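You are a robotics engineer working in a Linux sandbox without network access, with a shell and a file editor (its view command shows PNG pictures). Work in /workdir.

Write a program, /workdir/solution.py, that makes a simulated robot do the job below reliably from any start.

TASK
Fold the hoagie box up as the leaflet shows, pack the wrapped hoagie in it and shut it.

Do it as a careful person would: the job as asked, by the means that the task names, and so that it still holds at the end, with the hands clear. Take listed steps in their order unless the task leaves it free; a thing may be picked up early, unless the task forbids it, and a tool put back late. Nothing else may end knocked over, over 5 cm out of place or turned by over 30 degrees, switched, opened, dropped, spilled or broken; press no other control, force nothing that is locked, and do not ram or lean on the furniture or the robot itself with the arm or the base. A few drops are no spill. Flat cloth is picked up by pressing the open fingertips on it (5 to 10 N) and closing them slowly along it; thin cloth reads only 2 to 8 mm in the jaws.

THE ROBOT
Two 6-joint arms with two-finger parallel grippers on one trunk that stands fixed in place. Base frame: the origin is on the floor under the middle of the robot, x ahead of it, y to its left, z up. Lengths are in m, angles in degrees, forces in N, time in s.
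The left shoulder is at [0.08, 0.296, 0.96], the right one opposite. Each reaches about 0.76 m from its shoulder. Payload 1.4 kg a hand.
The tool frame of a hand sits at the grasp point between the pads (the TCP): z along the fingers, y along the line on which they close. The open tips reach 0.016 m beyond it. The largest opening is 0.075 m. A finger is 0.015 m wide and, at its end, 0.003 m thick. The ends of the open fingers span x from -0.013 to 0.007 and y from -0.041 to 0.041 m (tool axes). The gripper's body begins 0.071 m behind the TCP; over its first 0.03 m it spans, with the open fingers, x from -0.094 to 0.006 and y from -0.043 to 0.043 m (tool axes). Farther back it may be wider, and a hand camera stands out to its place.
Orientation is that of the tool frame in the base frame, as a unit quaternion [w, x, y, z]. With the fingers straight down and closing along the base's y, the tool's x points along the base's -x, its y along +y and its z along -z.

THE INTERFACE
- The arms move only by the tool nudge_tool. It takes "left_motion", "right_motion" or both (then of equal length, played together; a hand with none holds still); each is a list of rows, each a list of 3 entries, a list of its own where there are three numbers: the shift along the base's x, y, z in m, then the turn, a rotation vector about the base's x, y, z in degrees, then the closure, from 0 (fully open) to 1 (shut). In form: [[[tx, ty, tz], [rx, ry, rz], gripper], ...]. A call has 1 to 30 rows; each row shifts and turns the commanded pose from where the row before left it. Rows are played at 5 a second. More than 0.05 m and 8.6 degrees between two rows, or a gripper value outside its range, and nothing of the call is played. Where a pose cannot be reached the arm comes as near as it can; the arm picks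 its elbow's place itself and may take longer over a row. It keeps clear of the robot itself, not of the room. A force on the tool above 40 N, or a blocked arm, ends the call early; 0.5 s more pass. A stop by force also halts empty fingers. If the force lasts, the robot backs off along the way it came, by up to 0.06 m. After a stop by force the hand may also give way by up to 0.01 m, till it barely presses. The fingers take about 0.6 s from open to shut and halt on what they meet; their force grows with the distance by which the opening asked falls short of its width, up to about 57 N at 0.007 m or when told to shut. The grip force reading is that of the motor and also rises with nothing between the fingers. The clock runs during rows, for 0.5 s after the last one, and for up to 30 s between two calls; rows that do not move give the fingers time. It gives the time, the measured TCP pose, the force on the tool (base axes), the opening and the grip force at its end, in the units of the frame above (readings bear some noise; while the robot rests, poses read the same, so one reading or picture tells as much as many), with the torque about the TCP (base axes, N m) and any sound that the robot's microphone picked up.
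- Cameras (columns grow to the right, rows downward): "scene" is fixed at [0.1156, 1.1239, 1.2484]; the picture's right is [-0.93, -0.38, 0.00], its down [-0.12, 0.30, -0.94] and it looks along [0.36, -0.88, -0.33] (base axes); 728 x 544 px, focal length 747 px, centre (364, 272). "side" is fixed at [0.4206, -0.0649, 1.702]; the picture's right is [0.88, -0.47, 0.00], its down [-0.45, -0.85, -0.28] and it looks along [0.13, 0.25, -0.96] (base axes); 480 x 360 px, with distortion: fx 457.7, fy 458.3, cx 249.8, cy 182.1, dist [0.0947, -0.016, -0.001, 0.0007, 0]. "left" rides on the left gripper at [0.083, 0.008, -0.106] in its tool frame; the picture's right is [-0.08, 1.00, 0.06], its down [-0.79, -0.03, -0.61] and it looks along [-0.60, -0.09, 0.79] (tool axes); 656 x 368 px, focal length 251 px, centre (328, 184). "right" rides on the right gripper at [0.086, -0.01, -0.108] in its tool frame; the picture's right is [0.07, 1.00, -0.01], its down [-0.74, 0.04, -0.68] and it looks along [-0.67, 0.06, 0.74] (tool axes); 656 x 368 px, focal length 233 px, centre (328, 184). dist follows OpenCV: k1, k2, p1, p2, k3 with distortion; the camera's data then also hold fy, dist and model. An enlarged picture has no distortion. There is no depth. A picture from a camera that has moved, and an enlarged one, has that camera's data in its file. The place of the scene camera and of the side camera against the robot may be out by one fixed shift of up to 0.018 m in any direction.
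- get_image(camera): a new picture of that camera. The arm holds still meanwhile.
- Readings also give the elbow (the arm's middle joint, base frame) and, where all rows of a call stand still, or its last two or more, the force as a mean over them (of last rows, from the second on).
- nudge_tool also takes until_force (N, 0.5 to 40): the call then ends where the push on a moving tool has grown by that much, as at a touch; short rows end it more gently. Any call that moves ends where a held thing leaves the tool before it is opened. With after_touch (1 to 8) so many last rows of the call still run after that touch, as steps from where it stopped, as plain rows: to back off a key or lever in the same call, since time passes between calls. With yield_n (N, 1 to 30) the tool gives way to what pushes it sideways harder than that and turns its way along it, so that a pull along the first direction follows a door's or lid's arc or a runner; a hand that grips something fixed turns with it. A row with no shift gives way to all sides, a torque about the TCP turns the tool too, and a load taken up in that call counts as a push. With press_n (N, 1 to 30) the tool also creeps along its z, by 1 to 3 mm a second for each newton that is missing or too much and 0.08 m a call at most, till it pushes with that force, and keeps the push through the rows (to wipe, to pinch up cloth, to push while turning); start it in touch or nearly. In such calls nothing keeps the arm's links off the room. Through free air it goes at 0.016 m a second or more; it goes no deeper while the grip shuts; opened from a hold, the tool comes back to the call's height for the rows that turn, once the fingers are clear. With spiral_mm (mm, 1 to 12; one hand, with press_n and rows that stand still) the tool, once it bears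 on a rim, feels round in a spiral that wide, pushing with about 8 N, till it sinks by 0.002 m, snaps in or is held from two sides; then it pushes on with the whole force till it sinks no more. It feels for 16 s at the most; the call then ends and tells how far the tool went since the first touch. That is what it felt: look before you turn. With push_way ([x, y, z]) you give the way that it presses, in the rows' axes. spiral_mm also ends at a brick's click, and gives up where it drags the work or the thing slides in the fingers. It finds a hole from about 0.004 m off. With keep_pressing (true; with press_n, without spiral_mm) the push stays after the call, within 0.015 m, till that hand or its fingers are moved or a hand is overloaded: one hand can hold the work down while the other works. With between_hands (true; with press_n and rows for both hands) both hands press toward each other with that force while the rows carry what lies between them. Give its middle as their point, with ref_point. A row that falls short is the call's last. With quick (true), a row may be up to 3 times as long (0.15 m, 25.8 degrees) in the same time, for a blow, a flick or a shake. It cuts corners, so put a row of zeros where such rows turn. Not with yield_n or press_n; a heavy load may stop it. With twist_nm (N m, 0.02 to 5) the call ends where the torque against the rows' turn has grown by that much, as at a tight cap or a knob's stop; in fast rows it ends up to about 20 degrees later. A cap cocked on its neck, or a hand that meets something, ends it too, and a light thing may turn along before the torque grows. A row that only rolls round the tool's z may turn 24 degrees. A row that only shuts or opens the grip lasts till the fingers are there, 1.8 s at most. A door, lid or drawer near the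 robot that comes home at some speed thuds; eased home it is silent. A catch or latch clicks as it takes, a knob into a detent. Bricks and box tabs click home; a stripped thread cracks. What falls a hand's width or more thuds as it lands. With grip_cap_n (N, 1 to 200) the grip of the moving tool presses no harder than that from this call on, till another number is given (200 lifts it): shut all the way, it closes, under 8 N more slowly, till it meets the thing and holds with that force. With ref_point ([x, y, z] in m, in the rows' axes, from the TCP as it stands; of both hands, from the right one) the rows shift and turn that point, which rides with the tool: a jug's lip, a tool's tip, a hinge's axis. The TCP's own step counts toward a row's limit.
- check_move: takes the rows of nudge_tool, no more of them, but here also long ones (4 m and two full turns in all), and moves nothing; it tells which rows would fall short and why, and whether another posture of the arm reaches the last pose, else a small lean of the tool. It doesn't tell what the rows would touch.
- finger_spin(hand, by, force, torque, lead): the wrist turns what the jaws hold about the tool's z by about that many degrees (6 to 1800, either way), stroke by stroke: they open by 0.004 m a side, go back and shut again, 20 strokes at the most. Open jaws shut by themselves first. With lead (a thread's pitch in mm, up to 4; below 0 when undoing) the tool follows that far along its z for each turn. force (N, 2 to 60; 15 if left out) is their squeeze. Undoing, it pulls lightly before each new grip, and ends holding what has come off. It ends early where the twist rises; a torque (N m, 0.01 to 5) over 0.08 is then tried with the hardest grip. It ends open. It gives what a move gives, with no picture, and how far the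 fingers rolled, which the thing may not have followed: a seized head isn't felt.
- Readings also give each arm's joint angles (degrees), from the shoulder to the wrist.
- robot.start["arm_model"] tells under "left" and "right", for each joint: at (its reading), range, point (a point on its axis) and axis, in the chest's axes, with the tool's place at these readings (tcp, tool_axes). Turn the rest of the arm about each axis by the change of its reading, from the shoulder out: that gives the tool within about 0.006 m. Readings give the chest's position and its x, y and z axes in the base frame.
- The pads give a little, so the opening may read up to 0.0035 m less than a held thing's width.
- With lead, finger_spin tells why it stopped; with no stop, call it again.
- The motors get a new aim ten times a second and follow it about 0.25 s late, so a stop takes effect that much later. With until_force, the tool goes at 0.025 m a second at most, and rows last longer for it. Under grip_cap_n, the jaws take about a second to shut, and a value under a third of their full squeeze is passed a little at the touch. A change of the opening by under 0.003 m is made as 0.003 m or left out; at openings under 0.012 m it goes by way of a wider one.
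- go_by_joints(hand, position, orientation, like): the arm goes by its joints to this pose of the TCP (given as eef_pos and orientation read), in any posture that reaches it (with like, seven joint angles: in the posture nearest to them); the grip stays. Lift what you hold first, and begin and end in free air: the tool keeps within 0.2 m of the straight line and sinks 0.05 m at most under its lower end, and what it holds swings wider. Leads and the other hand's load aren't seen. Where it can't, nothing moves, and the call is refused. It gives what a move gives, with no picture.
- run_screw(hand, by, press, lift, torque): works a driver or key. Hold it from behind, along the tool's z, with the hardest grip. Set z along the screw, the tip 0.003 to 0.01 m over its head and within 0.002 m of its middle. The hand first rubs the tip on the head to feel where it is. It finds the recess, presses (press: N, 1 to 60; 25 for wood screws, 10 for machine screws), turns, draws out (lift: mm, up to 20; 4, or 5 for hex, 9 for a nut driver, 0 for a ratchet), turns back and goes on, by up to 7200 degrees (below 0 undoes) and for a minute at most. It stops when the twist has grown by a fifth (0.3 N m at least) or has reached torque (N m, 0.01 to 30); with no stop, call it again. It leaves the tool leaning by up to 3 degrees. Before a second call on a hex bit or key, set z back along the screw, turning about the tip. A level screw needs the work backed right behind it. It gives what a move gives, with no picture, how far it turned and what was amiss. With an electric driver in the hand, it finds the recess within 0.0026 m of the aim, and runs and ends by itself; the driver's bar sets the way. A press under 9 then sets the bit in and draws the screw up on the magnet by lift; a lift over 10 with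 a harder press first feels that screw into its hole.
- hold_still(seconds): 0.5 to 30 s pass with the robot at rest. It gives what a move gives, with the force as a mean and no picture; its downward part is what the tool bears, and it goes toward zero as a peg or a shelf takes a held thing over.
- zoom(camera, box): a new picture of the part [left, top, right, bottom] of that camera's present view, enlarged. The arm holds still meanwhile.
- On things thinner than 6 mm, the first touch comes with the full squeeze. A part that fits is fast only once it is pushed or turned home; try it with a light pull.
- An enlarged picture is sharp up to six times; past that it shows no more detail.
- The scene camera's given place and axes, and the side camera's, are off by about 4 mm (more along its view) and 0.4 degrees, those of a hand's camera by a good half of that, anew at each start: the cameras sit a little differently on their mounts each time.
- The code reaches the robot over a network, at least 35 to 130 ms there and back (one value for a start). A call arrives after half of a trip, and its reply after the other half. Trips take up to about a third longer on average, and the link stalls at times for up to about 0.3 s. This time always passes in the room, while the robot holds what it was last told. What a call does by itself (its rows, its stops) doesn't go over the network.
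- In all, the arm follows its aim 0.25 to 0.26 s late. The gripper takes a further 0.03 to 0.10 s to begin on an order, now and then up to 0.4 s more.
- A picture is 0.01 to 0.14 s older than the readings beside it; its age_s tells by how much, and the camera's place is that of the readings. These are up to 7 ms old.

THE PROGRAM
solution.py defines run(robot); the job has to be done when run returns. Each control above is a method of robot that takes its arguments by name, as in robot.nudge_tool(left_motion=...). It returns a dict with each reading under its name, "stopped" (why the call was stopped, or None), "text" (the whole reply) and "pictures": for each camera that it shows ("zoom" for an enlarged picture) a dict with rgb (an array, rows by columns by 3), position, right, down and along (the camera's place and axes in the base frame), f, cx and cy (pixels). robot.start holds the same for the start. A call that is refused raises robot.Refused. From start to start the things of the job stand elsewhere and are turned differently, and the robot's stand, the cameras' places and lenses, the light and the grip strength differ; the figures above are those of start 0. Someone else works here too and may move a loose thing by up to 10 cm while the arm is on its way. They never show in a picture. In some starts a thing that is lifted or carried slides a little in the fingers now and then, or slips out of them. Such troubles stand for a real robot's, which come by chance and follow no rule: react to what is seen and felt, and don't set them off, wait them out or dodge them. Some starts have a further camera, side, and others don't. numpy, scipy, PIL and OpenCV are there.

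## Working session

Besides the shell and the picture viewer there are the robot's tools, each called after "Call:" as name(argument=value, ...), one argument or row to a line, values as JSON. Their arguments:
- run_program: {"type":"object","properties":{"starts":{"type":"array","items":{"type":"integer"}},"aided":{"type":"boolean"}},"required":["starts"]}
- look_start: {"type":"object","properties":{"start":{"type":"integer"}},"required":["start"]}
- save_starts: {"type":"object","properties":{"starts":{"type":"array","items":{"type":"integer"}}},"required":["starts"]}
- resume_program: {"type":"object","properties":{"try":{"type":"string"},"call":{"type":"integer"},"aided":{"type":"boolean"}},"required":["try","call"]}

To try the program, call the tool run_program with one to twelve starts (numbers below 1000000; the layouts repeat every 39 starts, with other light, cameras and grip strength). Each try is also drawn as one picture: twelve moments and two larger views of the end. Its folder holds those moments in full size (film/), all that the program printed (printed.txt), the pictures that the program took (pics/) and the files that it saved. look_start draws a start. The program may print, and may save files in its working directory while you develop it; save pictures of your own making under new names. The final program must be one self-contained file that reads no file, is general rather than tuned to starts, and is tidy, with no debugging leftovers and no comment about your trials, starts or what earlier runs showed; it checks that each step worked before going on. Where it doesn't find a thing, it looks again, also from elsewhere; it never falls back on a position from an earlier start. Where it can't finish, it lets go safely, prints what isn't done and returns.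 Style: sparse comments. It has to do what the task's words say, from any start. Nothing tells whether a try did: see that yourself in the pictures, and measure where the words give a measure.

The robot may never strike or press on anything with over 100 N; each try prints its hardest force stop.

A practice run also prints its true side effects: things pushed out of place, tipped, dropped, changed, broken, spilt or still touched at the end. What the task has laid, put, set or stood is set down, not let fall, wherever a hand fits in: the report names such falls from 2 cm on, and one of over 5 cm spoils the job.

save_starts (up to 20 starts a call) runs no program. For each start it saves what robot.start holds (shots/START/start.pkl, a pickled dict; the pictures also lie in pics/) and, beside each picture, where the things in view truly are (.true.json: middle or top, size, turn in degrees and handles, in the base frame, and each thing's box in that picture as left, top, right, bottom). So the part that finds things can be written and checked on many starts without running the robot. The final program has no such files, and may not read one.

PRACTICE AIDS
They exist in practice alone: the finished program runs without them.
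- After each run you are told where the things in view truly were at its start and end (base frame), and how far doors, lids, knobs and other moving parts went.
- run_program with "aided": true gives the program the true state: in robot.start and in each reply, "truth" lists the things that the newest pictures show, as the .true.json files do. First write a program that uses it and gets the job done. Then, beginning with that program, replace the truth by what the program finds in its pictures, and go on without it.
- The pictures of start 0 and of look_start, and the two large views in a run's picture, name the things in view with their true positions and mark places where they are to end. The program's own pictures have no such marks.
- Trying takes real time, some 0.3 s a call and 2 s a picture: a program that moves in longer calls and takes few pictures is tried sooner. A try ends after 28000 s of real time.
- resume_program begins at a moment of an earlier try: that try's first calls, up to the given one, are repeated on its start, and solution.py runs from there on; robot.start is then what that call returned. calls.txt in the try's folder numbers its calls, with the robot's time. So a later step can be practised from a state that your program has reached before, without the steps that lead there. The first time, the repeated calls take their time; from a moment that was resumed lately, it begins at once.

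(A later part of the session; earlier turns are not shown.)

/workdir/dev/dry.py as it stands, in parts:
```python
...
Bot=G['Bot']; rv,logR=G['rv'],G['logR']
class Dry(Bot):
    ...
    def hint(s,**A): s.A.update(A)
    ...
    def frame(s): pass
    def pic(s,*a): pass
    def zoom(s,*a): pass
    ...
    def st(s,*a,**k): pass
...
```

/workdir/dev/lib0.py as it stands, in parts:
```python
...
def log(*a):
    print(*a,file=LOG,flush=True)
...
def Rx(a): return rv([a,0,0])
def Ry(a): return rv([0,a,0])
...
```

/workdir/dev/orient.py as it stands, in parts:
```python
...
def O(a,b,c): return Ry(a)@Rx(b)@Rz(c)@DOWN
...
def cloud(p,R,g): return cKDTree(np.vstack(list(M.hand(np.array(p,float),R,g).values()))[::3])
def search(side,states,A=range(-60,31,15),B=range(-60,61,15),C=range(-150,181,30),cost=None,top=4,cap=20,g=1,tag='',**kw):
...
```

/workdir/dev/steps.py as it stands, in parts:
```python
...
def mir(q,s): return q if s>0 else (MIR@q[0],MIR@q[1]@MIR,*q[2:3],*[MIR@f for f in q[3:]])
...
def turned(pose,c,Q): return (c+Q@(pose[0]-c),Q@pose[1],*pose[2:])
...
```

```bash
cd /workdir && cat dev/kin.py dev/steps.py dev/e13.py
```

```text
STIFF = np.array([80, 80, 80, 10, 10, 10.0])
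MIR = np.diag([1., -1, 1])
SIDE = {'left': 1, 'right': -1}
UP = np.array([0, 0, 1.])


def arm_axes(side, tip, R):
    z = R[:, 2]
    wrist = tip - 182 * z - 44 * R[:, 0]
    foot = np.array([60, 300 * side, 960.])
    e = (wrist - foot) * [1, 1, 0]
    e /= np.linalg.norm(e)
    n = np.cross(UP, e)
    d = z - n * (z @ n)
    d /= np.linalg.norm(d)
    p4, p2 = wrist - 74 * d, foot + 20 * e
    L = min(np.linalg.norm(p4 - p2), 515)
    a = np.arctan2((p4 - p2)[2], (p4 - p2) @ e) + np.arccos((264 ** 2 + L * L - 252.3 ** 2) / (528 * L))
    p3 = p2 + 264 * (e * np.cos(a) + UP * np.sin(a))
    return np.array([foot, p2, p3, p4, wrist, wrist]), np.array([UP, n, n, n, np.cross(n, d), z])


def loaded(side, tip, R, force):
    """The aim at which the soft arm, held at this pose, pushes with this force."""
    pts, axes = arm_axes(side, tip, R)
    dq = np.cross(axes, tip - pts) @ force / 1000 / STIFF
    for c, a, q in list(zip(pts, axes, dq))[::-1]:
        Q = rv(a * np.degrees(q))
        tip, R = c + Q @ (tip - c), Q @ R
    return tip, R
def drag(b,x,y,yaw,pts=((0,140),(0,-140)),N=4,lean=8,Rs=None):
    o1=np.array([x,y,b.o[2]]); F1=Rz(yaw); W={}
    for h,p in zip(('left','right'),pts):
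        p=np.array([*p,3.]); q=b.F.T@((o1-b.o)*1000+F1@p)
        R=b.F.T@radial(SIDE[h],b.o*1000+b.F@(p+q)/2,lean,-45*SIDE[h]) if Rs is None else Rs[h]
        W[h]=(p,q,R)
    b.go(**{h:[(p+[0,0,60],R,1),(p+[0,0,8],R,1)] for h,(p,q,R) in W.items()})
    b.go(**{h:(p,R,1,[0,0,-N]) for h,(p,q,R) in W.items()},step=6); b.st('drag down')
    a0={h:b.at(h)[0]-W[h][0] for h in W}; cor={h:np.zeros(3) for h in W}
    for it in range(3):
        b.go(**{h:(q+cor[h]+a0[h]*[1,1,0],R,1,(q-p)/np.linalg.norm(q-p)*N*.5+[0,0,-N]) for h,(p,q,R) in W.items()},step=10); b.st('  drag')
        e={h:(W[h][1]+a0[h]-b.at(h)[0])*[1,1,0] for h in W}
        if max(np.linalg.norm(v) for v in e.values())<4: break
        for h in W: cor[h]+=e[h]*.8
    b.go(**{h:[(b.at(h)[0]+[0,0,4],R,1),(b.at(h)[0]+[0,0,70],R,1)] for h,(p,q,R) in W.items()}); b.pic('side'); b.frame(); log('box',b.o*1000,logR(b.F)[2])
HOLD=Ry(-10)@Rx(15)@Rz(90)@DOWN
HOLD2=Ry(-28)@Rx(15)@Rz(90)@DOWN
def mir(q,s): return q if s>0 else (MIR@q[0],MIR@q[1]@MIR,*q[2:3],*[MIR@f for f in q[3:]])
def hold(b,h,p,R,N=15,up=50):
    p=np.array([*p,4.]); b.go(**{h:[(p+[0,0,up],R,1),(p+[0,0,12],R,1)]})
    b.go(**{h:[(p,R,1),(p,R,1,[0,0,-N])]},step=8); b.st('hold',[h])
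def unhold(b,h,up=60):
    p,R=b.at(h); b.go(**{h:[(p+[0,0,2],R,1),(p+[0,0,up],R,1)]})
def turned(pose,c,Q): return (c+Q@(pose[0]-c),Q@pose[1],*pose[2:])
def into(b,q,x,y,yaw):
    Q=b.F.T@Rz(yaw); return (b.F.T@([x,y,b.o[2]]-b.o)*1000+Q@q[0],Q@q[1],q[2])
def wing(w,B=0,M=0,d=26,g=1,piv=52.5,psi=28):
    c,s=cs(w); q=(np.array([176,104.8+d*c,1.5+d*s]),Rx(w)@Rz(psi)@Rx(-90)@DOWN,g)
    q=turned(q,np.array([piv,0,1.5]),Ry(-B))
    return (*q,Ry(-B)@[0,0,M*1000/(176-piv)])
def wingpose(th,piv=52.5,r=120,v=104,yaw=30,M=0,steep=0,d=None):
    c,s=cs(th); lean=np.interp(th,[45,90,150],[60,55,48]); d=np.interp(th,[130,178],[6,1]) if d is None else d
    R=Rz(yaw*np.interp(th,[20,90,120],[1,.2,0]))@Rx(-lean)@DOWN
    a=th+steep; f=M*1000/r/cs(steep)[0]*np.array([-cs(a)[1],0,cs(a)[0]])
    return np.array([piv+r*c+d*s,v,1.5+r*s-d*c]),R,1,f
def first(b,x,y,yaw):
    RP=Ry(np.interp(b.o[0],[.27,.34],[28,10]))@Rz(90)@DOWN; t=14; E=np.array([-67,0,0.]); psi=np.interp(b.o[0],[.25,.45],[6,24])
    W=lambda *a:wing(*a,psi=psi); R=W(32)[1]; c,s=cs(psi)
    L=lambda k,g,z=0:turned((np.array([176-k*s,130+k*c,z]),R,g),E,Ry(-t))
    b.go(right=[([-90,-30,50],RP,1),([-100,-30,8],RP,1)],left=[L(80,.3,40),L(60,.3,8)])
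    b.go(right=([-100,-30,-10],RP,1),step=5); b.st('seesaw',['right'])
    b.go(left=[L(0,.3,-3)],step=15); b.st('around',['left'])
    b.go(left=[L(0,1,-3)]); b.st('shut',[]); log(b.r['left_opening'],b.r['left_gripper_force'])
    b.go(right=[([-92,-30,50],RP,1)])
    b.go(left=W(50,6)[:3]); b.st('flat',['left'])
    hold(b,'right',(5,-30),Ry(-5)@Rx(15)@Rz(90)@DOWN,15,up=50)
    b.go(left=[W(50,t,.3) for t in (15,30,45,57)],step=15); b.st('B50',['left']); b.hint(B=20)
    b.go(left=[W(50,22)],step=15); unhold(b,'right')
    q=W(50,22)[:3]; q=(q[0]+[0,0,10],*q[1:])
    b.go(left=[q,into(b,q,x,y,yaw)]); b.st('carried',['left'])
    q=into(b,W(40,6),x,y,yaw)
    b.go(left=[q,(*q[:2],.5)]); b.go(left=(q[0]-50*q[1][:,2],q[1],.5)); b.st('open',[])
    b.pic('side'); b.frame(); log('box',b.o*1000,logR(b.F)[2])
def O(a,b,c): return Ry(a)@Rx(b)@Rz(c)@DOWN
def back(b,B0):
    L=lambda t,**k:wingpose(t,**{'r':92,'v':98,'yaw':22,**k}); b.hint(B=B0)
    hold(b,'right',(-36,-15),O(-46,20,95),16,up=90)
    b.go(left=[L(B0+20,v=200),L(B0-10,v=180,r=80),L(B0-10)]); b.st('under',['left'])
    b.go(left=[L(t,M=.3) for t in np.linspace(B0,130,9)],step=20); b.st('130',['left'],need='B')
    b.go(left=[L(142,M=.75)],step=10); b.st('142',['left'],need='B'); S=78
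    b.zoom([0,0,60],150)
    b.go(left=[L(t,M=.3*max(t-S,0)/(135-S)) for t in np.linspace(135,S-15,6)]+[L(S-15,v=185,r=120)],step=20); b.st('off',[],need='B'); b.hint(B=S)
    unhold(b,'right')
def fgrip(tilt,phi,g=1,r=36,v=-45,lean=20,N=0):
    (c,s),(C,S)=cs(tilt),cs(phi)
    return np.array([52.5-105*c-r*C,v,1.5+105*s+r*S]),O(phi-90,lean,90),g,np.array([0,0,-N])
def tipF(b,B0):
    L=lambda t,**k:wingpose(t,**{'r':172,'v':75,'yaw':34,'d':-7,**k}); T=23
    b.go(left=[L(B0+15,v=190,r=185),L(B0+15)],right=[fgrip(T,50,.1,r=120)]); b.go(left=[L(t) for t in (B0-15,46)]); b.st('tipped',['left'])
    q=fgrip(T,T); R=fgrip(0,50)[1]
    b.go(right=[(fgrip(T,T+10,r=85)[0],R,.1),(q[0],R,.1)],step=15); b.zoom([0,0,60],150)
    b.go(right=[(q[0],R,1)]); b.st('pinch',['right']); log(b.r['right_opening'])
    b.go(left=[L(B0,v=130,r=200),([30,230,170],O(-15,-40,0),1)])
    b.go(right=[fgrip(12,60,N=3),fgrip(4,72,N=3),fgrip(0,85,N=5),fgrip(0,98,N=5)],step=12); b.st('F90',['right'],need='F'); b.zoom([0,0,60],150)
    b.go(right=[fgrip(0,68),fgrip(0,68,.4)]); b.go(right=fgrip(0,68,.4,r=100)); b.st('off',[])
def frontpose(t,M=0,r=48,v=-60):
    c,s=cs(t); d=np.interp(t,[20,90,175],[10,4,0])
    R=O(np.interp(t,[40,100],[-28,-15]),38,100)
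    return np.array([-52.5-r*c-d*s,v,1.5+r*s-d*c]),R,1,M*1000/r*np.array([s,0,c])
def front(b,F0):
    P=frontpose; q=P(F0-12); b.hint(F=F0)
    hold(b,'left',(28,50),O(-12,-20,-90),24,up=80)
    b.go(right=[(q[0]+[-20,-10,70],q[1],1),(q[0]+[-20,-10,0],q[1],1),q]); b.st('under',['right'])
    b.go(right=[P(t,M=.3) for t in np.linspace(F0,130,6)],step=12); b.st('130',['right'],need='F'); S=86
    b.go(right=[P(141,M=.55)],step=12); b.st('141',['right'],need='F')
    b.zoom([0,0,60],120)
    b.go(right=[P(t,M=.3*max(t-S,0)/(135-S)) for t in np.linspace(135,S-20,6)],step=12); q=P(S-20); b.hint(F=S)
    b.go(right=[(q[0]+[-15,-20,60],q[1],1)]); b.st('off',[])
    p,R=b.at('left'); b.go(left=[(p+[0,0,2],R,1),(p+[-20,10,80],R,1)]); b.st('done',[],need='FB')
def walls(b):
    b.go(left=([60,220,110],wingpose(30)[1],1))
    back(b,17)
    tipF(b,78); b.pic('side'); b.frame()
    front(b,52)
def run(robot):
    b=Bot(robot); b.pic('side'); b.frame()
    walls(b)
```

```bash
cd /workdir && cat dev/model.py dev/orient.py dev/dry.py dev/res.py dev/last.sh dev/pv.sh dev/mk.sh; cat dev/e14.py | head -40; ls runs | tail -5; ls runs/033*
```

```text
import numpy as np, cv2
from scipy.spatial.transform import Rotation as Rot
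from scipy.spatial import cKDTree
np.set_printoptions(precision=1,suppress=True,linewidth=200)
def rv(v): return Rot.from_rotvec(np.radians(v)).as_matrix()
def Rz(a): return rv([0,0,a])
def Rx(a): return rv([a,0,0])
def Ry(a): return rv([0,a,0])
DOWN=np.diag([-1.,1,-1])
MIR=np.diag([1.,-1,1])
def mirror(p,R): return MIR@np.array(p,float),MIR@R@MIR
def ik(side,tip,R):
    """tip in base frame mm (chest z=960). returns dict of joints and elbow/wrist points or None"""
    z=R[:,2]; Wp=np.array(tip,float)-182*z-44*R[:,0]
    d=Wp[:2]-[60,300*side]; a=np.arctan2(d[1],d[0]); e=np.array([np.cos(a),np.sin(a),0]); n=np.array([-e[1],e[0],0])
    j5=np.degrees(np.arcsin(z@n)); pit=np.arctan2(z@e,-z[2])   # 0 = down, + = outwards
    dirv=e*np.sin(pit)-np.array([0,0,1])*np.cos(pit)
    P4=Wp-74*dirv; S=np.array([60,300*side,960.])+20*e
    r=(P4-S)@e; h=P4[2]-S[2]; L=np.hypot(r,h)
    if L>515: return dict(ok=False,L=L,j=[np.nan]*6,pts=None)
    a1=np.arctan2(h,r)+np.arccos((264**2+L*L-252.3**2)/(2*264*L)); E=S+264*(e*np.cos(a1)+np.array([0,0,1])*np.sin(a1))
    f=P4-E; a2=np.arctan2(f[2],f@e)
    j2=90-np.degrees(a1); j3=np.degrees(a1-a2)+13.8; j4=90-np.degrees(pit)+np.degrees(a2)-13.8
    x0=-(e*np.cos(pit)+np.array([0,0,1])*np.sin(pit)); y0=np.cross(z,x0)
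    j6=np.degrees(np.arctan2(R[:,0]@y0,R[:,0]@x0))
    j=[np.degrees(a),j2,j3,j4,j5,j6]
    ok=abs(j4)<86 and abs(j5)<86 and abs(j6)<116 and j3<173 and j2<116
    return dict(ok=ok,L=L,j=np.array(j),pts=(S,E,P4,Wp))
def grid(lo,hi,s=4):
    ax=[np.linspace(a,b,max(2,int((b-a)/s)+1)) for a,b in zip(lo,hi)]
    G=np.stack(np.meshgrid(*ax,indexing='ij'),-1).reshape(-1,3)
    return G[((G==lo)|(G==hi)).any(1)]
def _finger():
    P=[]
    for h in np.arange(0,85,2.):
        x0=np.interp(h,[0,8,17,40,55,66,77,78,85],[-7,-9,-15,-38,-57,-94,-94,-44,-44]); t=np.interp(h,[0,22,60,85],[3,6,22,22])
        for x in np.linspace(x0,6,int((6-x0)/3)+2): P+=[(x,0,-h),(x,t,-h)]
        for y in np.linspace(0,t,int(t/3)+2): P+=[(x0,y,-h),(6,y,-h)]
    return np.array(P)
FING=_finger()
def cyl(c,r,h0,h1,s=5):
    return np.array([(c+r*np.cos(a),r*np.sin(a),-h) for h in np.arange(h0,h1,s) for a in np.arange(0,6.28,s/r)])
BODY=np.vstack([grid([-94,-43,-101],[6,43,-84]),grid([-94,-15,-125],[-74,15,-101]),cyl(-44,30,100,215)])
CAM=np.vstack([grid([-15,-5,-133],[75,5,-123]),grid([70,-15,-140],[104,15,-106])])
def hand(p,R,g):
    o=37.5*(1-g); T=lambda P:P@R.T+np.array(p,float)
    return {'f+':T(FING+[0,o,0]),'f-':T((FING+[0,o,0])*[1,-1,1]),'body':T(BODY),'cam':T(CAM)}
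def arm(pts,s=8):
    out=[]
    for a,b,r in ((pts[1],pts[2],38),(pts[2],pts[3],36)):
        for t in np.linspace(0,1,int(np.linalg.norm(b-a)/s)+2): out.append((*(a+(b-a)*t),r))
    return np.array(out)
# panels: name -> (parent, pivot(u,v), axis(u,v), polygon in flat coordinates)
PAN={'base':(None,None,None,[(-52.5,-115.7),(52.5,-115.7),(52.5,115.7),(-52.5,115.7)]),
 'F':('base',(-52.5,0),(0,1),[(-52.5,-112.4),(-52.5,112.4),(-113.5,112.4),(-113.5,-112.4)]),
 'B':('base',(52.5,0),(0,-1),[(52.5,-112.4),(113.6,-112.4),(113.6,112.4),(52.5,112.4)]),
 'Lid':('B',(113.6,0),(0,-1),[(113.6,-104.8),(215.1,-104.8),(215.1,104.8),(113.6,104.8)]),
 'T':('Lid',(215.1,0),(0,-1),[(215.1,-100),(255,-100),(269.5,-85),(269.5,85),(255,100),(215.1,100)])}
for c,s in (('l',1),('r',-1)):
    m=lambda P:[(u,v*s) for u,v in P]
    ear=[(55,112.4),(111,112.4),(111,136),(94.5,160.5),(55,160.5)]
    PAN[c+'fe']=('F',(0,112.4*s),(s,0),m([(-u,v) for u,v in ear])); PAN[c+'be']=('B',(0,112.4*s),(s,0),m(ear))
    PAN[c+'w']=('Lid',(0,104.8*s),(s,0),m([(115,104.8),(208,104.8),(190,156),(157,156),(138,146),(123,128)]))
    PAN[c+'o']=('base',(0,115.7*s),(s,0),m([(-53,115.7),(53,115.7),(53,176.8),(-53,176.8)]))
    PAN[c+'t']=(c+'o',(0,176.8*s),(s,0),m([(-50,176.8),(50,176.8),(50,183.5),(-50,183.5)]))
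    PAN[c+'i']=(c+'t',(0,183.5*s),(s,0),m([(-50,183.5),(50,183.5),(47,244),(-47,244)]))
def frames(A):
    T={'base':(np.eye(3),np.zeros(3))}
    for k,(par,piv,ax,_) in PAN.items():
        if par is None: continue
        R=rv(np.array([*ax,0.])*A.get(k,0)); c=np.array([*piv,1.5]); R0,t0=T[par]; T[k]=(R0@R,R0@(c-R@c)+t0)
    return T
def pdist(P,k,T):
    R,t=T[k]; Q=(P-t)@R; poly=np.array(PAN[k][3],float); e=np.roll(poly,-1,0)-poly
    d=Q[:,None,:2]-poly; s=np.clip((d*e).sum(-1)/(e*e).sum(-1),0,1); dd=np.linalg.norm(d-s[...,None]*e,axis=-1).min(1)
    cr=e[:,0]*d[...,1]-e[:,1]*d[...,0]; ins=(cr>=0).all(1)|(cr<=0).all(1); dd[ins]=0
    return np.hypot(dd,np.maximum(abs(Q[:,2]-1.5)-1.5,0))
def check(A,left=None,right=None,centre=(430,0,740),yaw=0,lim=8,tag=''):
    T=frames(A); out=[]; H={}; F=Rz(yaw); AR={}
    for nm,side,q in (('L',1,left),('R',-1,right)):
        if q is None: continue
        p,R,g=q; H[nm]=h=hand(p,R,g); k=ik(side,F@np.array(p,float)+centre,F@R)
        o=f"{nm}:"+('' if k['ok'] else 'IK!')+f"L{k['L']:.0f} j456{np.array(k['j'][3:]).round().astype(int) if k['pts'] else ''}"
        if k['pts']: AR[nm]=arm([(x-centre)@F for x in k['pts']])
        for part,P in h.items():
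            if P[:,2].min()<(lim if part[0]!='f' else -1): o+=f" {part}/table{P[:,2].min():.0f}"
            W=P@F.T+centre; st=np.hypot(np.maximum(W[:,0]-150,0),np.maximum(W[:,2]-893,0)).min()
            if st<45: o+=f" {part}/stand{st:.0f}"
            for pn in PAN:
                d=pdist(P,pn,T).min()
                if d<lim: o+=f" {part}/{pn}{d:.0f}"
        if nm in AR:
            for pn in ('Lid','T','lw','rw'):
                d=(pdist(AR[nm][:,:3],pn,T)-AR[nm][:,3]).min()
                if d<lim: o+=f" arm/{pn}{d:.0f}"
        out.append(o)
    if len(H)==2:
        a,b=[np.vstack(list(H[k].values())) for k in 'LR']; d=cKDTree(a).query(b[::3])[0].min()
        if d<45: out.append(f'hands{d:.0f}')
    print(tag,' | '.join(out))
def draw(A,left=None,right=None,views=((-60,30),(0,90),(-90,0),(180,0)),sc=0.9,W=440,Hh=340):
    T=frames(A); ims=[]
    for az,el in views:
        d=np.array([np.cos(np.radians(az+180))*np.cos(np.radians(el)),np.sin(np.radians(az+180))*np.cos(np.radians(el)),np.sin(np.radians(el))])
        r=np.array([-np.sin(np.radians(az+180)),np.cos(np.radians(az+180)),0]); up=np.cross(d,r)
        pr=lambda P:np.stack([W/2+sc*(P@r),Hh*(0.8-0.3*el/90)-sc*(P@up)],-1).astype(np.int32)
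        im=np.full((Hh,W,3),255,np.uint8)
        for q,col in ((left,(200,120,60)),(right,(60,160,60))):
            if q is None: continue
            for P in hand(*q).values():
                x=pr(P); x=x[(x[:,0]>=0)&(x[:,0]<W)&(x[:,1]>=0)&(x[:,1]<Hh)]; im[x[:,1],x[:,0]]=col
        for k in PAN:
            R,t=T[k]; cv2.polylines(im,[pr(np.c_[np.array(PAN[k][3]),np.full(len(PAN[k][3]),1.5)]@R.T+t)],True,(0,0,200),1,cv2.LINE_AA)
        ims.append(im)
    return np.hstack(ims)
if __name__=='__main__':
    import pickle
    s=pickle.load(open('shots/12/start.pkl','rb'))
    for h,sd in (('left',1),('right',-1)):
        q=s[h+'_orientation']; R=Rot.from_quat([*q[1:],q[0]]).as_matrix(); print(ik(sd,np.array(s[h+'_eef_pos'])*1000+16*R[:,2],R)['j'],s[h+'_joint angles'])
    import json
    for p,q,o,j in json.load(open('runs/018_start10/poses.json')):
        R=Rot.from_quat([*q[1:],q[0]]).as_matrix(); print(ik(1,np.array(p)*1000+16*R[:,2],R)['j'],j)
import sys; sys.path.insert(0,'/workdir/dev')
import model as M, numpy as np, itertools
from model import Rx,Ry,Rz,DOWN
from scipy.spatial import cKDTree
def O(a,b,c): return Ry(a)@Rx(b)@Rz(c)@DOWN
def margins(side,p,R,g,T,other=None,xs=(400,440),y=80,skip=(),near=22,yaw=0):
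    m={}; H=M.hand(p,R,g); P=np.vstack([H['f+'][::7],H['f-'][::7],H['body'][::9],H['cam'][::5]]); far=np.linalg.norm(P-p,axis=1)>np.hypot(near,37.5*(1-g))
    F=Rz(yaw)
    def put(k,v): m[k]=min(m.get(k,1e9),v)
    for x in xs:
        c=np.array([x,y,740.]); k=M.ik(side,F@p+c,F@R); put('reach',(512-k['L'])*1.)
        if not k['pts']: return m
        j=k['j']; put('j4',(88-abs(j[3]))*2); put('j5',(75-abs(j[4]))*2); put('j6',(118-abs(j[5]))*2); put('j3',(172-j[2])*2)
        W=P@F.T+c; put('stand',np.hypot(np.maximum(W[:,0]-150,0),np.maximum(W[:,2]-893,0)).min()-12)
        pts=[(q-c)@F for q in k['pts']]; A=M.arm(pts,20); d=pts[3]-pts[2]; e=pts[2]-pts[0]; n=np.cross([0,0,1],e); a5=np.cross(d,n); a5/=np.linalg.norm(a5)
        A=np.vstack([A,[*(pts[3]+a5*48),34],[*pts[2],40]])
        for pn in ('Lid','T','lw','rw'): put('arm/'+pn,(M.pdist(A[:,:3],pn,T)-A[:,3]).min())
        put('arm/table',(A[:,2]-A[:,3]).min())
        if other is not None: put('hands',min(other.query(P)[0].min(),(other.query(A[:,:3])[0]-A[:,3]).min())-8)
    Q=P[np.linalg.norm(P-p,axis=1)>62]; put('table',Q[:,2].min())
    for pn in M.PAN:
        put(pn,M.pdist(Q if pn in skip else P[far] if pn!='base' else Q,pn,T).min())
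    return m
def cloud(p,R,g): return cKDTree(np.vstack(list(M.hand(np.array(p,float),R,g).values()))[::3])
def search(side,states,A=range(-60,31,15),B=range(-60,61,15),C=range(-150,181,30),cost=None,top=4,cap=20,g=1,tag='',**kw):
    out=[]; S=[(np.array(p,float),M.frames(a)) for p,a in states]
    for a,b,c in itertools.product(A,B,C):
        R=O(a,b,c); w=(1e9,'')
        for p,T in S:
            m=margins(side,p,R,g,T,**kw); w=min(w,min((v,k) for k,v in m.items()))
            if w[0]<-5: break
        out.append((min(w[0],cap)-(cost(R) if cost else 0),a,b,c,w))
    out.sort(reverse=True); print(tag,' | '.join(f'({a},{b},{c}) {w[1]} {w[0]:.0f} s{s:.0f}' for s,a,b,c,w in out[:top]))
def behind(R,n,g=1,h=45):
    """how far the finger's flank stands out in front of its tip along n (mm)"""
    P=M.FING[M.FING[:,2]>-h]; P=np.vstack([P,P*[1,-1,1]]); d=P@R.T@n; return d.max()-d[P[:,2]>-1].max()
"""dry run: python3 dev/dry.py x y yaw func files...  (b.hint(angles) sets the box state)"""
import sys,os; sys.path.insert(0,'/workdir/dev'); os.chdir('/tmp')
import model as M, numpy as np
from scipy.spatial import cKDTree
x,y,yaw=map(float,sys.argv[1:4]); G={}
exec(''.join(open('/workdir/dev/'+f).read() for f in ['lib0.py','kin.py']+sys.argv[5:]),G)
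Bot=G['Bot']; rv,logR=G['rv'],G['logR']
class Dry(Bot):
    def __init__(s):
        s.o=np.array([x,y,.735]); s.F=M.Rz(yaw); s.A={}; s.g={'left':0,'right':0}; s.r=__import__('collections').defaultdict(float); s.n=0; s.seen=set()
        s.P={'left':(np.array([-80,200,220.]),M.DOWN),'right':(np.array([-80,-200,220.]),M.DOWN)}
    def hint(s,**A): s.A.update(A)
    def at(s,h): return s.P[h]
    aim=at
    def frame(s): pass
    def pic(s,*a): pass
    def zoom(s,*a): pass
    def wait(s,*a): pass
    def st(s,*a,**k): pass
    def truth(s): return {}
    def go(s,left=None,right=None,**kw):
        import inspect; ln=inspect.stack()[1]; ways={h:w if isinstance(w,list) else [w] for h,w in (('left',left),('right',right)) if w is not None}
        s.n+=1; T=M.frames(s.A); W={}
        for i in range(max(map(len,ways.values()))):
            P0=dict(s.P); g0=dict(s.g); Fo={}
            for h,w in ways.items():
                p,R,*g=w[min(i,len(w)-1)]; s.P[h]=(np.array(p,float),R); s.g[h]=g[0] if g else s.g[h]; Fo[h]=g[1] if len(g)>1 else None
            for t in (.34,.67,1):
                H={}
                def warn(k,v):
                    if k not in W or v<W[k][0]: W[k]=(v,i+t)
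                for h in s.P:
                    p=P0[h][0]+t*(s.P[h][0]-P0[h][0]); R=rv(t*logR(s.P[h][1]@P0[h][1].T))@P0[h][1]; H[h]=M.hand(p,R,g0[h]+t*(s.g[h]-g0[h]))
                    if h not in ways: continue
                    pw,Rw=s.o*1000+s.F@p,s.F@R; sd=G['SIDE'][h]; c=h[0].upper()
                    if Fo[h] is not None and t==1: pw,Rw=G['loaded'](sd,pw,Rw,s.F@np.array(Fo[h],float))
                    k=M.ik(sd,pw,Rw)
                    if k['L']>505: warn(c+' reach',515-k['L'])
                    if k['pts']:
                        for j,lim in ((3,83),(4,68),(5,112),(2,168)):
                            if abs(k['j'][j])>lim: warn(f'{c} j{j+1}',-abs(k['j'][j]))
                        A=M.arm([(q-s.o*1000)@s.F for q in k['pts']])
                        for pn in ('Lid','T','lw','rw'):
                            d=(M.pdist(A[:,:3],pn,T)-A[:,3]).min()
                            if d<5: warn(f'{c} arm/{pn}',d)
                    for part,P in M.hand(pw,Rw,s.g[h]).items():
                        d=np.hypot(np.maximum(P[:,0]-150,0),np.maximum(P[:,2]-893,0)).min()
                        if d<20: warn(f'{c} {part}/stand',d)
                    for part,P in H[h].items():
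                        Q=P if part[0]!='f' else P[np.linalg.norm(P-p,axis=1)>62]
                        if Q[:,2].min()<7: warn(f'{c} {part}/table',Q[:,2].min())
                        if part[0]!='f' or kw.get('free'):
                            for pn in M.PAN:
                                d=M.pdist(P,pn,T).min()
                                if d<5: warn(f'{c} {part}/{pn}',d)
                a,b=[np.vstack(list(H[k].values())) for k in H]; d=cKDTree(a).query(b[::5],distance_upper_bound=30)[0].min()
                if d<15: warn('hands',d)
        if W: print(s.n,ln.function,ln.lineno-OFF,' '.join(f'[{k} {v[0]:.0f} @{v[1]:.1f}]' for k,v in W.items()))
OFF=sum(len(open('/workdir/dev/'+f).readlines()) for f in ['lib0.py','kin.py']+sys.argv[5:-1])
b=Dry(); eval(sys.argv[4],G,{'b':b})
"""res.py run t files...: build solution.py to resume run (number) at the last call ending by robot time t; prints the call number"""
import sys,glob,pickle,re,numpy as np
d=glob.glob(f'/workdir/runs/{int(sys.argv[1]):03d}_*')[0]; t=float(sys.argv[2])
R=[r for r in pickle.load(open(d+'/rec.pkl','rb')) if r.get('t',0)<=t+.06][-1]
st={'z0':float(R.get('z0',.7305)),**{h:(R[h][0][0].tolist(),R[h][0][1].tolist(),R[h][2] if len(R[h])>2 else 1-R[h][1]['opening']/.075) for h in ('left','right')}}
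open('/workdir/solution.py','w').write(f'RESUME={st!r}\n'+''.join(open('/workdir/dev/'+f).read() for f in ['lib0.py','kin.py']+sys.argv[3:]))
L=open(d+'/calls.txt').read().splitlines(); print(d.split('/')[-1])
best=min(L,key=lambda l:min([abs(float(x)-t) for x in re.findall(r'(\d+\.\d+) s',l)] or [1e9])); print(best[:100])
#!/bin/bash
d=$(ls -d /workdir/runs/*|tail -1); echo $d; cat $d/log.txt 2>/dev/null || find $d -name log.txt -exec cat {} \; ; ls $d/pics | grep png | grep -v ^000 | tr '\n' ' '; date
#!/bin/bash
# pv.sh cols width [glob]: montage of last run's pictures
d=${RUN:-$(ls -d /workdir/runs/*|tail -1)}
python3 - "$d" "$@" <<'P'
import sys,glob,cv2,numpy as np
sys.path.insert(0,'/workdir/dev')
from mont import mont
d=sys.argv[1]; cols=int(sys.argv[2]); w=int(sys.argv[3]); pats=sys.argv[4:] or ['*zoom']
fs=[f for p in pats for f in sorted(glob.glob(f'{d}/pics/{p}.png'))]
mont([(255*(cv2.imread(f)/255.)**0.75).astype(np.uint8) for f in fs],'/workdir/view/m.png',cols,w,[f.split('/')[-1][:-4] for f in fs])
P
#!/bin/bash
cat "$@" > /workdir/solution.py; python3 -m py_compile /workdir/solution.py
def run(robot):
    b=Bot(robot); b.pic('side'); b.frame()
    L=lambda t,**k:wingpose(t,**{'r':100,'v':96,'yaw':25,**k}); B0=55
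    hold(b,'right',(0,-186),O(-10,30,-15),26,up=90)
    b.go(left=[L(B0-14,v=180,r=110),L(B0-14)]); b.st('under',['left'])
    b.go(left=[L(t,M=.3) for t in (60,75,90)],step=20)
    for t in (105,120,128,136,144,152,160,168): b.go(left=[L(t,M=.35)],step=20); b.st(str(t),['left'],need='B')
    b.zoom([0,60,30],100)
    for t in (150,130,110,90,70,50): b.go(left=[L(t,M=.2)],step=20); b.st(str(t),[],need='B')
029_start10
030_start10
031_start10
032_start10
033_start10
calls.txt
film
film.png
log.txt
pics
printed.txt
rec.pkl
solution.py
```

View /workdir/start0/pics/000_scene.png

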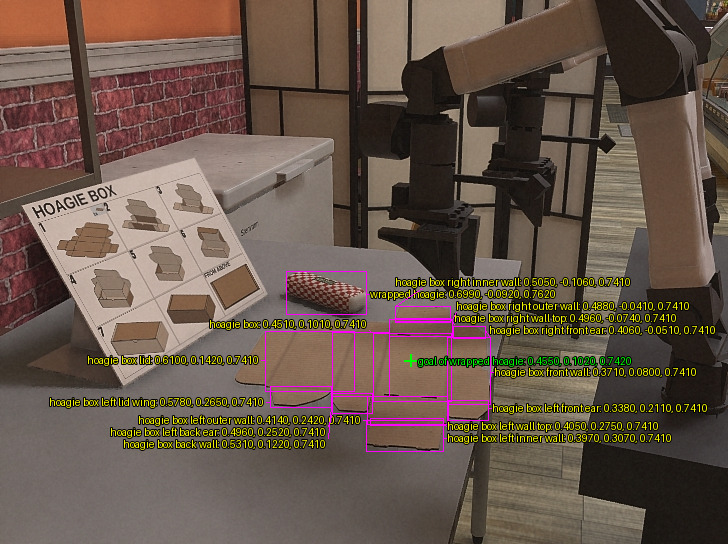

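```bash
cd /workdir && dev/last.sh; ls runs/033_start10/film; tail -5 runs/033_start10/calls.txt
```

```text
/workdir/runs/033_start10
hold t55.4 R[-40 -14 3] d[-51 -66 -82] f[0 0 16] | B=17.1 lw=29.4 | box[-2 -0 1] y-92 t0
under t58.3 L[151 111 14] d[-6 -13 -7] f[2 5 1] | B=17.0 lw=33.5 | box[-2 -0 1] y-92 t0
130 t62.7 L[-0 108 66] d[-16 -7 1] f[6 3 -1] | B=129.6 Lid=1.3 lw=30.8 | box[-9 2 1] y-89 t0
142 t64.3 L[-11 108 55] d[-38 -1 -16] f[4 2 6] | B=139.9 Lid=1.6 lbe=-10.1 lw=31.4 | box[-9 2 1] y-89 t0
off t68.7 | B=71.1 Lid=1.3 lw=29.7 | box[-9 2 1] y-89 t0
tipped t75.6 L[166 73 133] d[1 2 -3] f[-4 -1 1] | B=63.7 Lid=0.6 lw=29.6 | box[-3 2 22] y-90 t23
pinch t79.3 R[-74 -44 64] d[-3 -1 -7] f[-2 -0 3] | F=25.1 B=60.6 Lid=-0.2 lw=29.5 | box[-2 4 19] y-89 t21
0.0024
F90 t84.4 R[-48 -44 37] d[-6 -12 -17] f[-5 -2 6] | F=94.3 B=60.8 Lid=-0.2 lw=29.5 | box[3 3 3] y-89 t1
off t87.6 | F=46.1 B=61.0 Lid=-0.2 lw=29.5 | box[4 3 1] y-88 t0
hold t95.4 L[21 54 -1] d[-91 39 -52] f[1 -1 22] | F=46.1 B=61.0 Lid=-0.2 lw=29.5 | box[0 0 1] y-88 t0
under t97.7 R[-96 -61 29] d[2 1 -3] f[-2 -1 0] | F=46.1 B=61.0 Lid=-0.2 lw=29.5 | box[0 0 1] y-88 t0
130 t101.7 R[-12 -62 50] d[8 -11 -13] f[-4 -1 3] | F=117.3 B=61.8 Lid=-0.2 lw=29.5 | box[15 -4 1] y-80 t0
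141 t103.0 R[0 -64 38] d[1 -28 -25] f[-7 -1 8] | F=136.1 B=61.8 Lid=-0.2 lfe=-2.2 rfe=-2.2 lw=29.5 | box[15 -4 1] y-80 t0
off t107.7 | F=71.2 B=61.8 Lid=-0.2 lw=29.5 | box[15 -4 1] y-80 t0
done t110.1 | F=71.2 B=61.8 Lid=-0.2 lw=29.5 | box[15 -4 1] y-80 t0
040_side.png 050_scene.png 051_zoom.png 059_zoom.png 064_zoom.png 067_side.png 076_zoom.png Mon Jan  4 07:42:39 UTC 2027
00_19s.png
01_25s.png
02_36s.png
03_42s.png
04_55s.png
05_63s.png
06_71s.png
07_78s.png
08_91s.png
09_98s.png
10_110s.png
11_110s.png
56 103.0 s nudge_tool
57 103.2 s zoom
58 106.4 s nudge_tool
59 107.7 s nudge_tool
60 110.1 s nudge_tool
```

View /workdir/runs/033_start10/film.png

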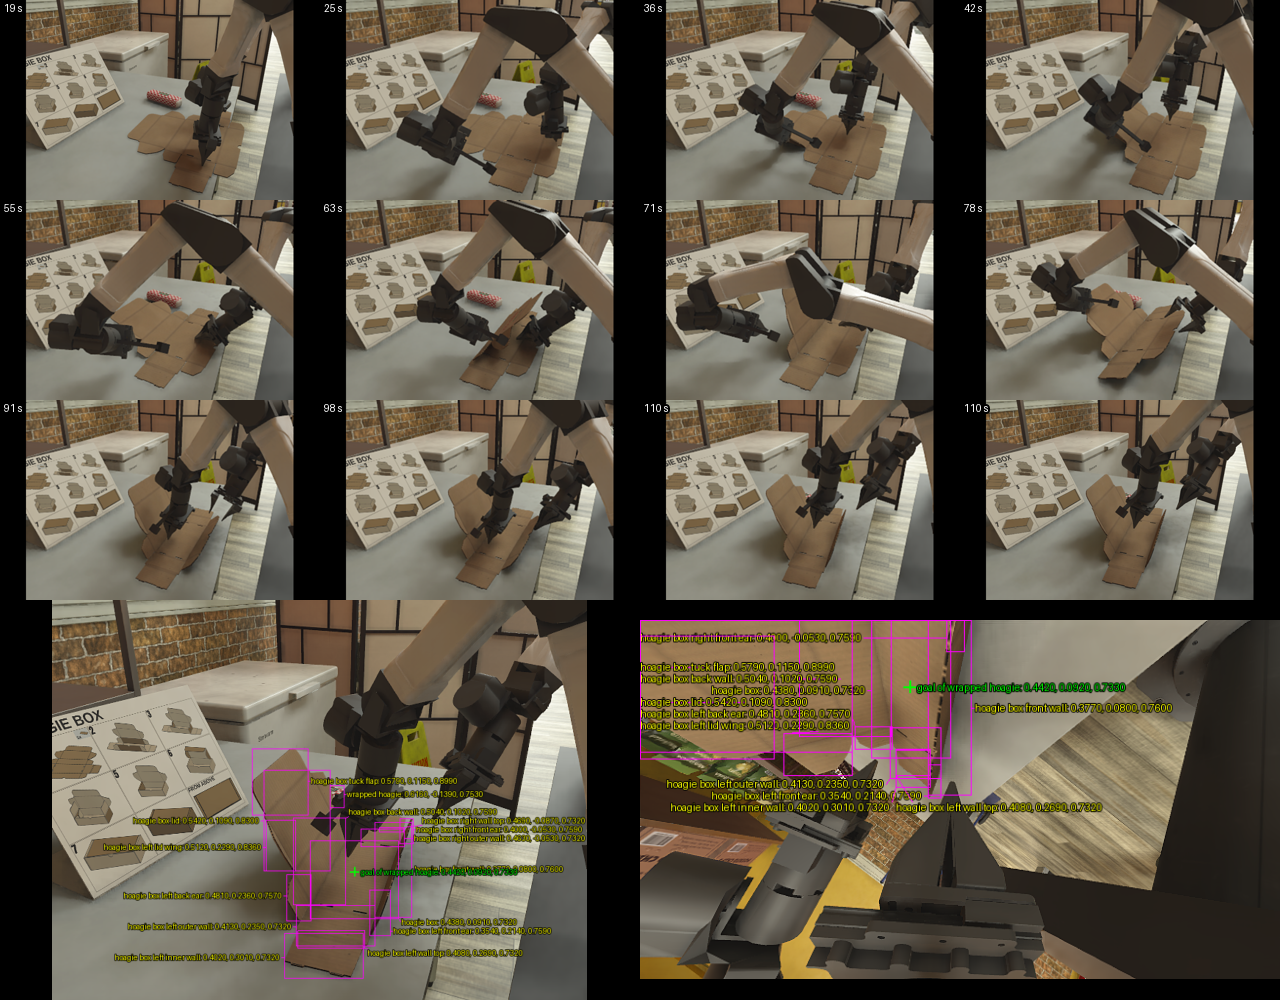

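```bash
cd /workdir
cat > /tmp/s1.py <<'E'
import sys; sys.path.insert(0,'/workdir/dev')
from orient import *
def cs(a): return np.cos(np.radians(a)),np.sin(np.radians(a))
def ear(w,th,e,r=30,l=30,d=7):
    c,s=cs(th); rr=np.array([w*c,0,s]); n=np.array([-w*s,0,c]); v=np.array([0,1.,0]); C,S=cs(e)
    return np.array([52.5*w,112.4,1.5])+r*rr+l*(C*v+S*n)-d*(C*n-S*v)
oth=cloud([-52.5,-65,36],O(0,25,90),1)
w=int(sys.argv[1]); th=90 if w<0 else 65; k='lfe' if w<0 else 'lbe'
S=lambda es:[(ear(w,th,e),{'F':90,'B':65,'lw':30,k:max(e,0),**({'lfe':75} if w>0 else {})}) for e in es]
for es in ((-25,20),(60,100),(140,),(-25,30,90,140)):
    search(1,S(es),A=range(-45,31,15),B=range(-60,1,15),C=range(-150,181,30),skip=(k,),other=oth,tag=str(es),top=6,near=15)
E
(python3 /tmp/s1.py -1 > /tmp/o1 &  python3 /tmp/s1.py 1 > /tmp/o2; wait); cat /tmp/o1 /tmp/o2
```

```text
(-25, 20) (30,-15,90) F 23 s20 | (30,-15,60) j4 21 s20 | (30,-30,90) F 27 s20 | (30,-45,-90) lw 24 s20 | (15,-15,90) F 24 s20 | (15,-15,60) F 23 s20
(60, 100) (30,-30,90) lw 23 s20 | (15,-15,90) F 28 s20 | (15,-15,-90) F 23 s20 | (15,-30,90) F 29 s20 | (15,-30,60) F 27 s20 | (15,-30,-90) F 27 s20
(140,) (15,-15,90) F 21 s20 | (15,-15,-90) F 21 s20 | (15,-30,-90) F 20 s20 | (15,-30,60) F 20 s20 | (15,-30,90) F 19 s19 | (15,-45,-90) F 19 s19
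(-25, 30, 90, 140) (15,-15,90) F 21 s20 | (15,-30,60) F 20 s20 | (15,-30,90) F 19 s19 | (15,-45,-90) F 19 s19 | (15,-30,-90) F 16 s16 | (30,-30,90) lw 16 s16
(-25, 20) (-15,-30,90) lw 23 s20 | (-15,-60,0) j5 28 s20 | (-30,-45,30) lw 27 s20 | (-30,-60,30) table 20 s20 | (-45,-45,60) li 20 s20 | (-45,-45,30) lo 25 s20
(60, 100) (-15,0,-90) lw 20 s20 | (-15,0,-120) lw 21 s20 | (-15,-45,60) lw 23 s20 | (-15,-45,-90) lw 23 s20 | (-15,-60,30) lw 21 s20 | (-30,0,-60) lw 24 s20
(140,) (0,-15,-120) B 22 s20 | (-15,-15,-60) Lid 23 s20 | (-15,-15,-90) hands 27 s20 | (-15,-15,-120) B 26 s20 | (-30,0,-30) Lid 26 s20 | (-30,-15,90) hands 22 s20
(-25, 30, 90, 140) (-30,-30,90) li 20 s20 | (-45,-45,60) lfe 15 s15 | (-30,-45,60) lw 15 s15 | (-45,-45,-90) lfe 13 s13 | (-45,-15,90) F 12 s12 | (-15,-30,90) lw 11 s11
```

```bash
cd /workdir && cat >> dev/steps.py <<'E'
OTH={'left':'right','right':'left'}; HAND={1:'left',-1:'right'}
def mv(b,s,Q,**kw): return b.go(**{HAND[s]:[mir(q,s) for q in Q]},**kw)
def fpinch(phi=90,g=1,r=36,v=65,lean=25,N=0,tilt=0,roll=0,pitch=None):
    """left-hand pinch of the front wall"""
    c,s=cs(phi); q=(np.array([-52.5-r*c,v,1.5+r*s]),O(phi-90 if pitch is None else pitch,-lean,-90),g)
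    q=turned(turned(q,np.array([52.5,0,0.]),Ry(tilt)),np.array([0,247,0.]),Rx(-roll))
    return (*q,np.array([0,0,-N]))
def earpose(w,th,e,r=30,l=30,d=7,M=0,up=0):
    c,s=cs(th); rr=np.array([w*c,0,s]); n=np.array([-w*s,0,c]); v=np.array([0,1.,0]); C,S=cs(e); t=C*n-S*v
    R=O(8,-20,90) if w<0 else O(-25,-30,90)
    return np.array([52.5*w,112.4,1.5])+r*rr+l*(C*v+S*n)-d*t-up*R[:,2],R,1,t*M*1000/l
def ear(b,s,w,th):
    P=lambda e,**k:earpose(w,th,e,**k); k='lr'[s<0]+'bf'[w<0]+'e'; h=HAND[s]
    mv(b,s,[P(-30,up=70),P(-30)])
    mv(b,s,[P(e,M=.08) for e in (0,30,60,90,120,148)],step=12); b.st(k,need=[k])
    mv(b,s,[P(110,M=.04),P(70),P(65,up=70)],step=15); b.st(k,[],need=[k])
def chainpose(al,be=0,rho=40,M=0,u=-15,back=130):
    ph=min(be,90); D=lambda a:np.array([0,*cs(a)])
    A=np.array([u,115.7,1.5])+61.1*D(al)+6.7*D(al+ph)+rho*D(al+be)-4*D(al+be+90)
    lean=np.interp(al+be,[30,90,180,270],[58,42,18,0]); R=O(np.interp(be,[0,120],[0,-30]),-lean,0)
    w=np.clip((back-A[1])/R[1,1],0,75) if be else 0
    return A+R[:,1]*w/2,R,1-w/75,D(al+be+90)*M*1000/(rho+(0 if be else 68))
E
cat > dev/e15.py <<'E'
def run(robot):
    b=Bot(robot); b.pic('side'); b.frame(); go(b)
def go(b):
    s=1; b.hint(F=71,B=62,lw=30)
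    b.go(left=([-40,190,130],O(0,-20,0),1))
    mv(b,-s,[fpinch(71,.4,r=110),fpinch(71,.4)]); mv(b,-s,[fpinch(71)]); log(b.r['right_opening'])
    mv(b,-s,[fpinch(80,N=5),fpinch(92,N=10)]); b.st('held'); b.hint(F=90); b.pic('side'); b.frame()
    ear(b,s,-1,90); b.hint(lfe=75)
    mv(b,s,[([40,210,110],O(-25,-30,90),1)])
    ear(b,s,1,65); b.hint(lbe=75); b.zoom([0,110,40],90)
    q=chainpose(0); q=(q[0]*[1,1,0]+[0,0,7],*q[1:])
    b.go(left=[([-15,270,90],q[1],1),([-15,275,10],q[1],1)],right=[mir(fpinch(76,tilt=14,roll=4),-1)]); b.st('lifted')
    mv(b,s,[q]); b.zoom([0,150,40],100)
    b.go(left=[chainpose(22,M=.15)],right=[mir(fpinch(92,N=10),-1)],step=10); b.st('down')
    mv(b,s,[chainpose(a,M=.15) for a in (35,50)],step=15); b.st('50')
    mv(b,s,[chainpose(a,M=.15) for a in (65,80,90)],step=15); b.st('90'); b.zoom([0,110,60],90)
    for be in ((20,45),(70,90),(105,120),(135,150)):
        mv(b,s,[chainpose(90,e,M=.15*(e<130),back=np.interp(e,[110,150],[130,120])) for e in be],step=12); b.st(str(be[1]))
    b.zoom([0,110,60],90)
    mv(b,s,[chainpose(90,175,back=118)],step=12); b.st('175'); log(b.r['left_opening'],b.r['left_gripper_force']); b.zoom([0,110,50],60); b.pic('right')
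E
python3 dev/dry.py .438 .091 10 'go(b)' steps.py e15.py && python3 dev/res.py 33 110.1 steps.py e15.py
```

```text
033_start10
60 110.1 s nudge_tool
```

Call:
resume_program(
  try="033_start10",
  call=60,
  aided=true,
)

```text
start 10: the program ran to its end; ended at 156 s after 30 calls; force stops 0; side effects: hoagie box front is still touched; hoagie box left roll is still touched; hoagie box left inner is still touched; picture: runs/034_start10/film.png
truly, at the start (base frame, m): hoagie box middle [0.439, 0.093, 0.732], turned -92.0 degrees; wrapped hoagie middle [0.616, -0.139, 0.753], turned -10.0 degrees; hoagie box inside top [0.443, 0.093, 0.733], turned -92.0 degrees; hoagie box right front ear middle [0.353, -0.04, 0.732], turned to -0.0 degrees (shut 90.0, open 0.0); hoagie box right inner wall middle [0.432, -0.12, 0.732], turned to 0.0 degrees (shut 90.0, open 0.0); hoagie box right wall top middle [0.433, -0.087, 0.732], turned to 0.0 degrees (shut 90.0, open 0.0); hoagie box right outer wall middle [0.435, -0.053, 0.732], turned to 0.0 degrees (shut 90.0, open 0.0); hoagie box left front ear middle [0.362, 0.231, 0.732], turned to -0.0 degrees (shut 90.0, open 0.0); hoagie box front wall middle [0.357, 0.096, 0.732], turned to -0.0 degrees (shut 90.0, open 0.0); hoagie box left outer wall middle [0.444, 0.24, 0.732], turned to -0.0 degrees (shut 90.0, open 0.0); hoagie box right back ear middle [0.516, -0.045, 0.732], turned to 0.0 degrees (shut 90.0, open 0.0); hoagie box left wall top middle [0.445, 0.273, 0.732], turned to 0.0 degrees (shut 90.0, open 0.0); hoagie box left inner wall middle [0.446, 0.307, 0.732], turned to 0.0 degrees (shut 90.0, open 0.0); hoagie box left back ear middle [0.525, 0.226, 0.732], turned to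 0.0 degrees (shut 90.0, open 0.0); hoagie box back wall middle [0.522, 0.09, 0.732], turned to -0.0 degrees (shut 90.0, open 0.0); hoagie box right lid wing middle [0.6, -0.039, 0.732], turned to 0.0 degrees (shut 90.0, open 0.0)
truly, at the end (base frame, m): hoagie box middle [0.445, 0.079, 0.732], turned -80.0 degrees; wrapped hoagie middle [0.618, -0.141, 0.753], turned -9.0 degrees; hoagie box inside top [0.449, 0.08, 0.733], turned -80.0 degrees; hoagie box left wall top middle [0.425, 0.19, 0.794], turned to 73.0 degrees (shut 90.0, open 0.0); hoagie box left inner wall middle [0.431, 0.158, 0.792], turned to 22.4 degrees (shut 90.0, open 0.0); hoagie box left outer wall middle [0.424, 0.193, 0.762], turned to 89.5 degrees (shut 90.0, open 0.0); hoagie box left front ear middle [0.397, 0.185, 0.76], turned to 89.5 degrees (shut 90.0, open 0.0); hoagie box right front ear middle [0.417, -0.063, 0.761], turned to -1.4 degrees (shut 90.0, open 0.0); hoagie box front wall middle [0.394, 0.07, 0.762], turned to 91.7 degrees (shut 90.0, open 0.0); hoagie box right outer wall middle [0.471, -0.065, 0.732], turned to 0.7 degrees (shut 90.0, open 0.0); hoagie box left back ear middle [0.491, 0.225, 0.754], turned to -1.5 degrees (shut 90.0, open 0.0); hoagie box left lid wing middle [0.536, 0.221, 0.825], turned to 29.4 degrees (shut 90.0, open 0.0); hoagie box right wall top middle [0.477, -0.098, 0.732], turned to -0.7 degrees (shut 90.0, open 0.0); hoagie box right back ear middle [0.539, -0.042, 0.754], turned to -0.9 degrees (shut 90.0, open 0.0); hoagie box back wall middle [0.516, 0.092, 0.755], turned to 50.6 degrees (shut 90.0, open 0.0); hoagie box right inner wall middle [0.482, -0.131, 0.732], turned to -0.7 degrees (shut 90.0, open 0.0)
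truly, parts that move: hoagie box right front ear turns from 90 (shut) to 0 (open) degrees: -0 at the start, -2.7 to 1.4 on the way, -1.4 at the end; hoagie box right inner wall turns from 90 (shut) to 0 (open) degrees: 0 at the start, -0.7 to 0 on the way, -0.7 at the end; hoagie box right wall top turns from 90 (shut) to 0 (open) degrees: 0 at the start, -1 to 0.2 on the way, -0.7 at the end; hoagie box right outer wall turns from 90 (shut) to 0 (open) degrees: 0 at the start, -0.5 to 2.3 on the way, 0.7 at the end; hoagie box left front ear turns from 90 (shut) to 0 (open) degrees: -0 at the start, -2.7 to 171.2 on the way, 89.5 at the end; hoagie box front wall turns from 90 (shut) to 0 (open) degrees: -0 at the start, -0.1 to 136.1 on the way, 91.7 at the end; hoagie box left outer wall turns from 90 (shut) to 0 (open) degrees: -0 at the start, -0 to 90.4 on the way, 89.5 at the end; hoagie box right back ear turns from 90 (shut) to 0 (open) degrees: 0 at the start, -1 to 0.1 on the way, -0.9 at the end
```

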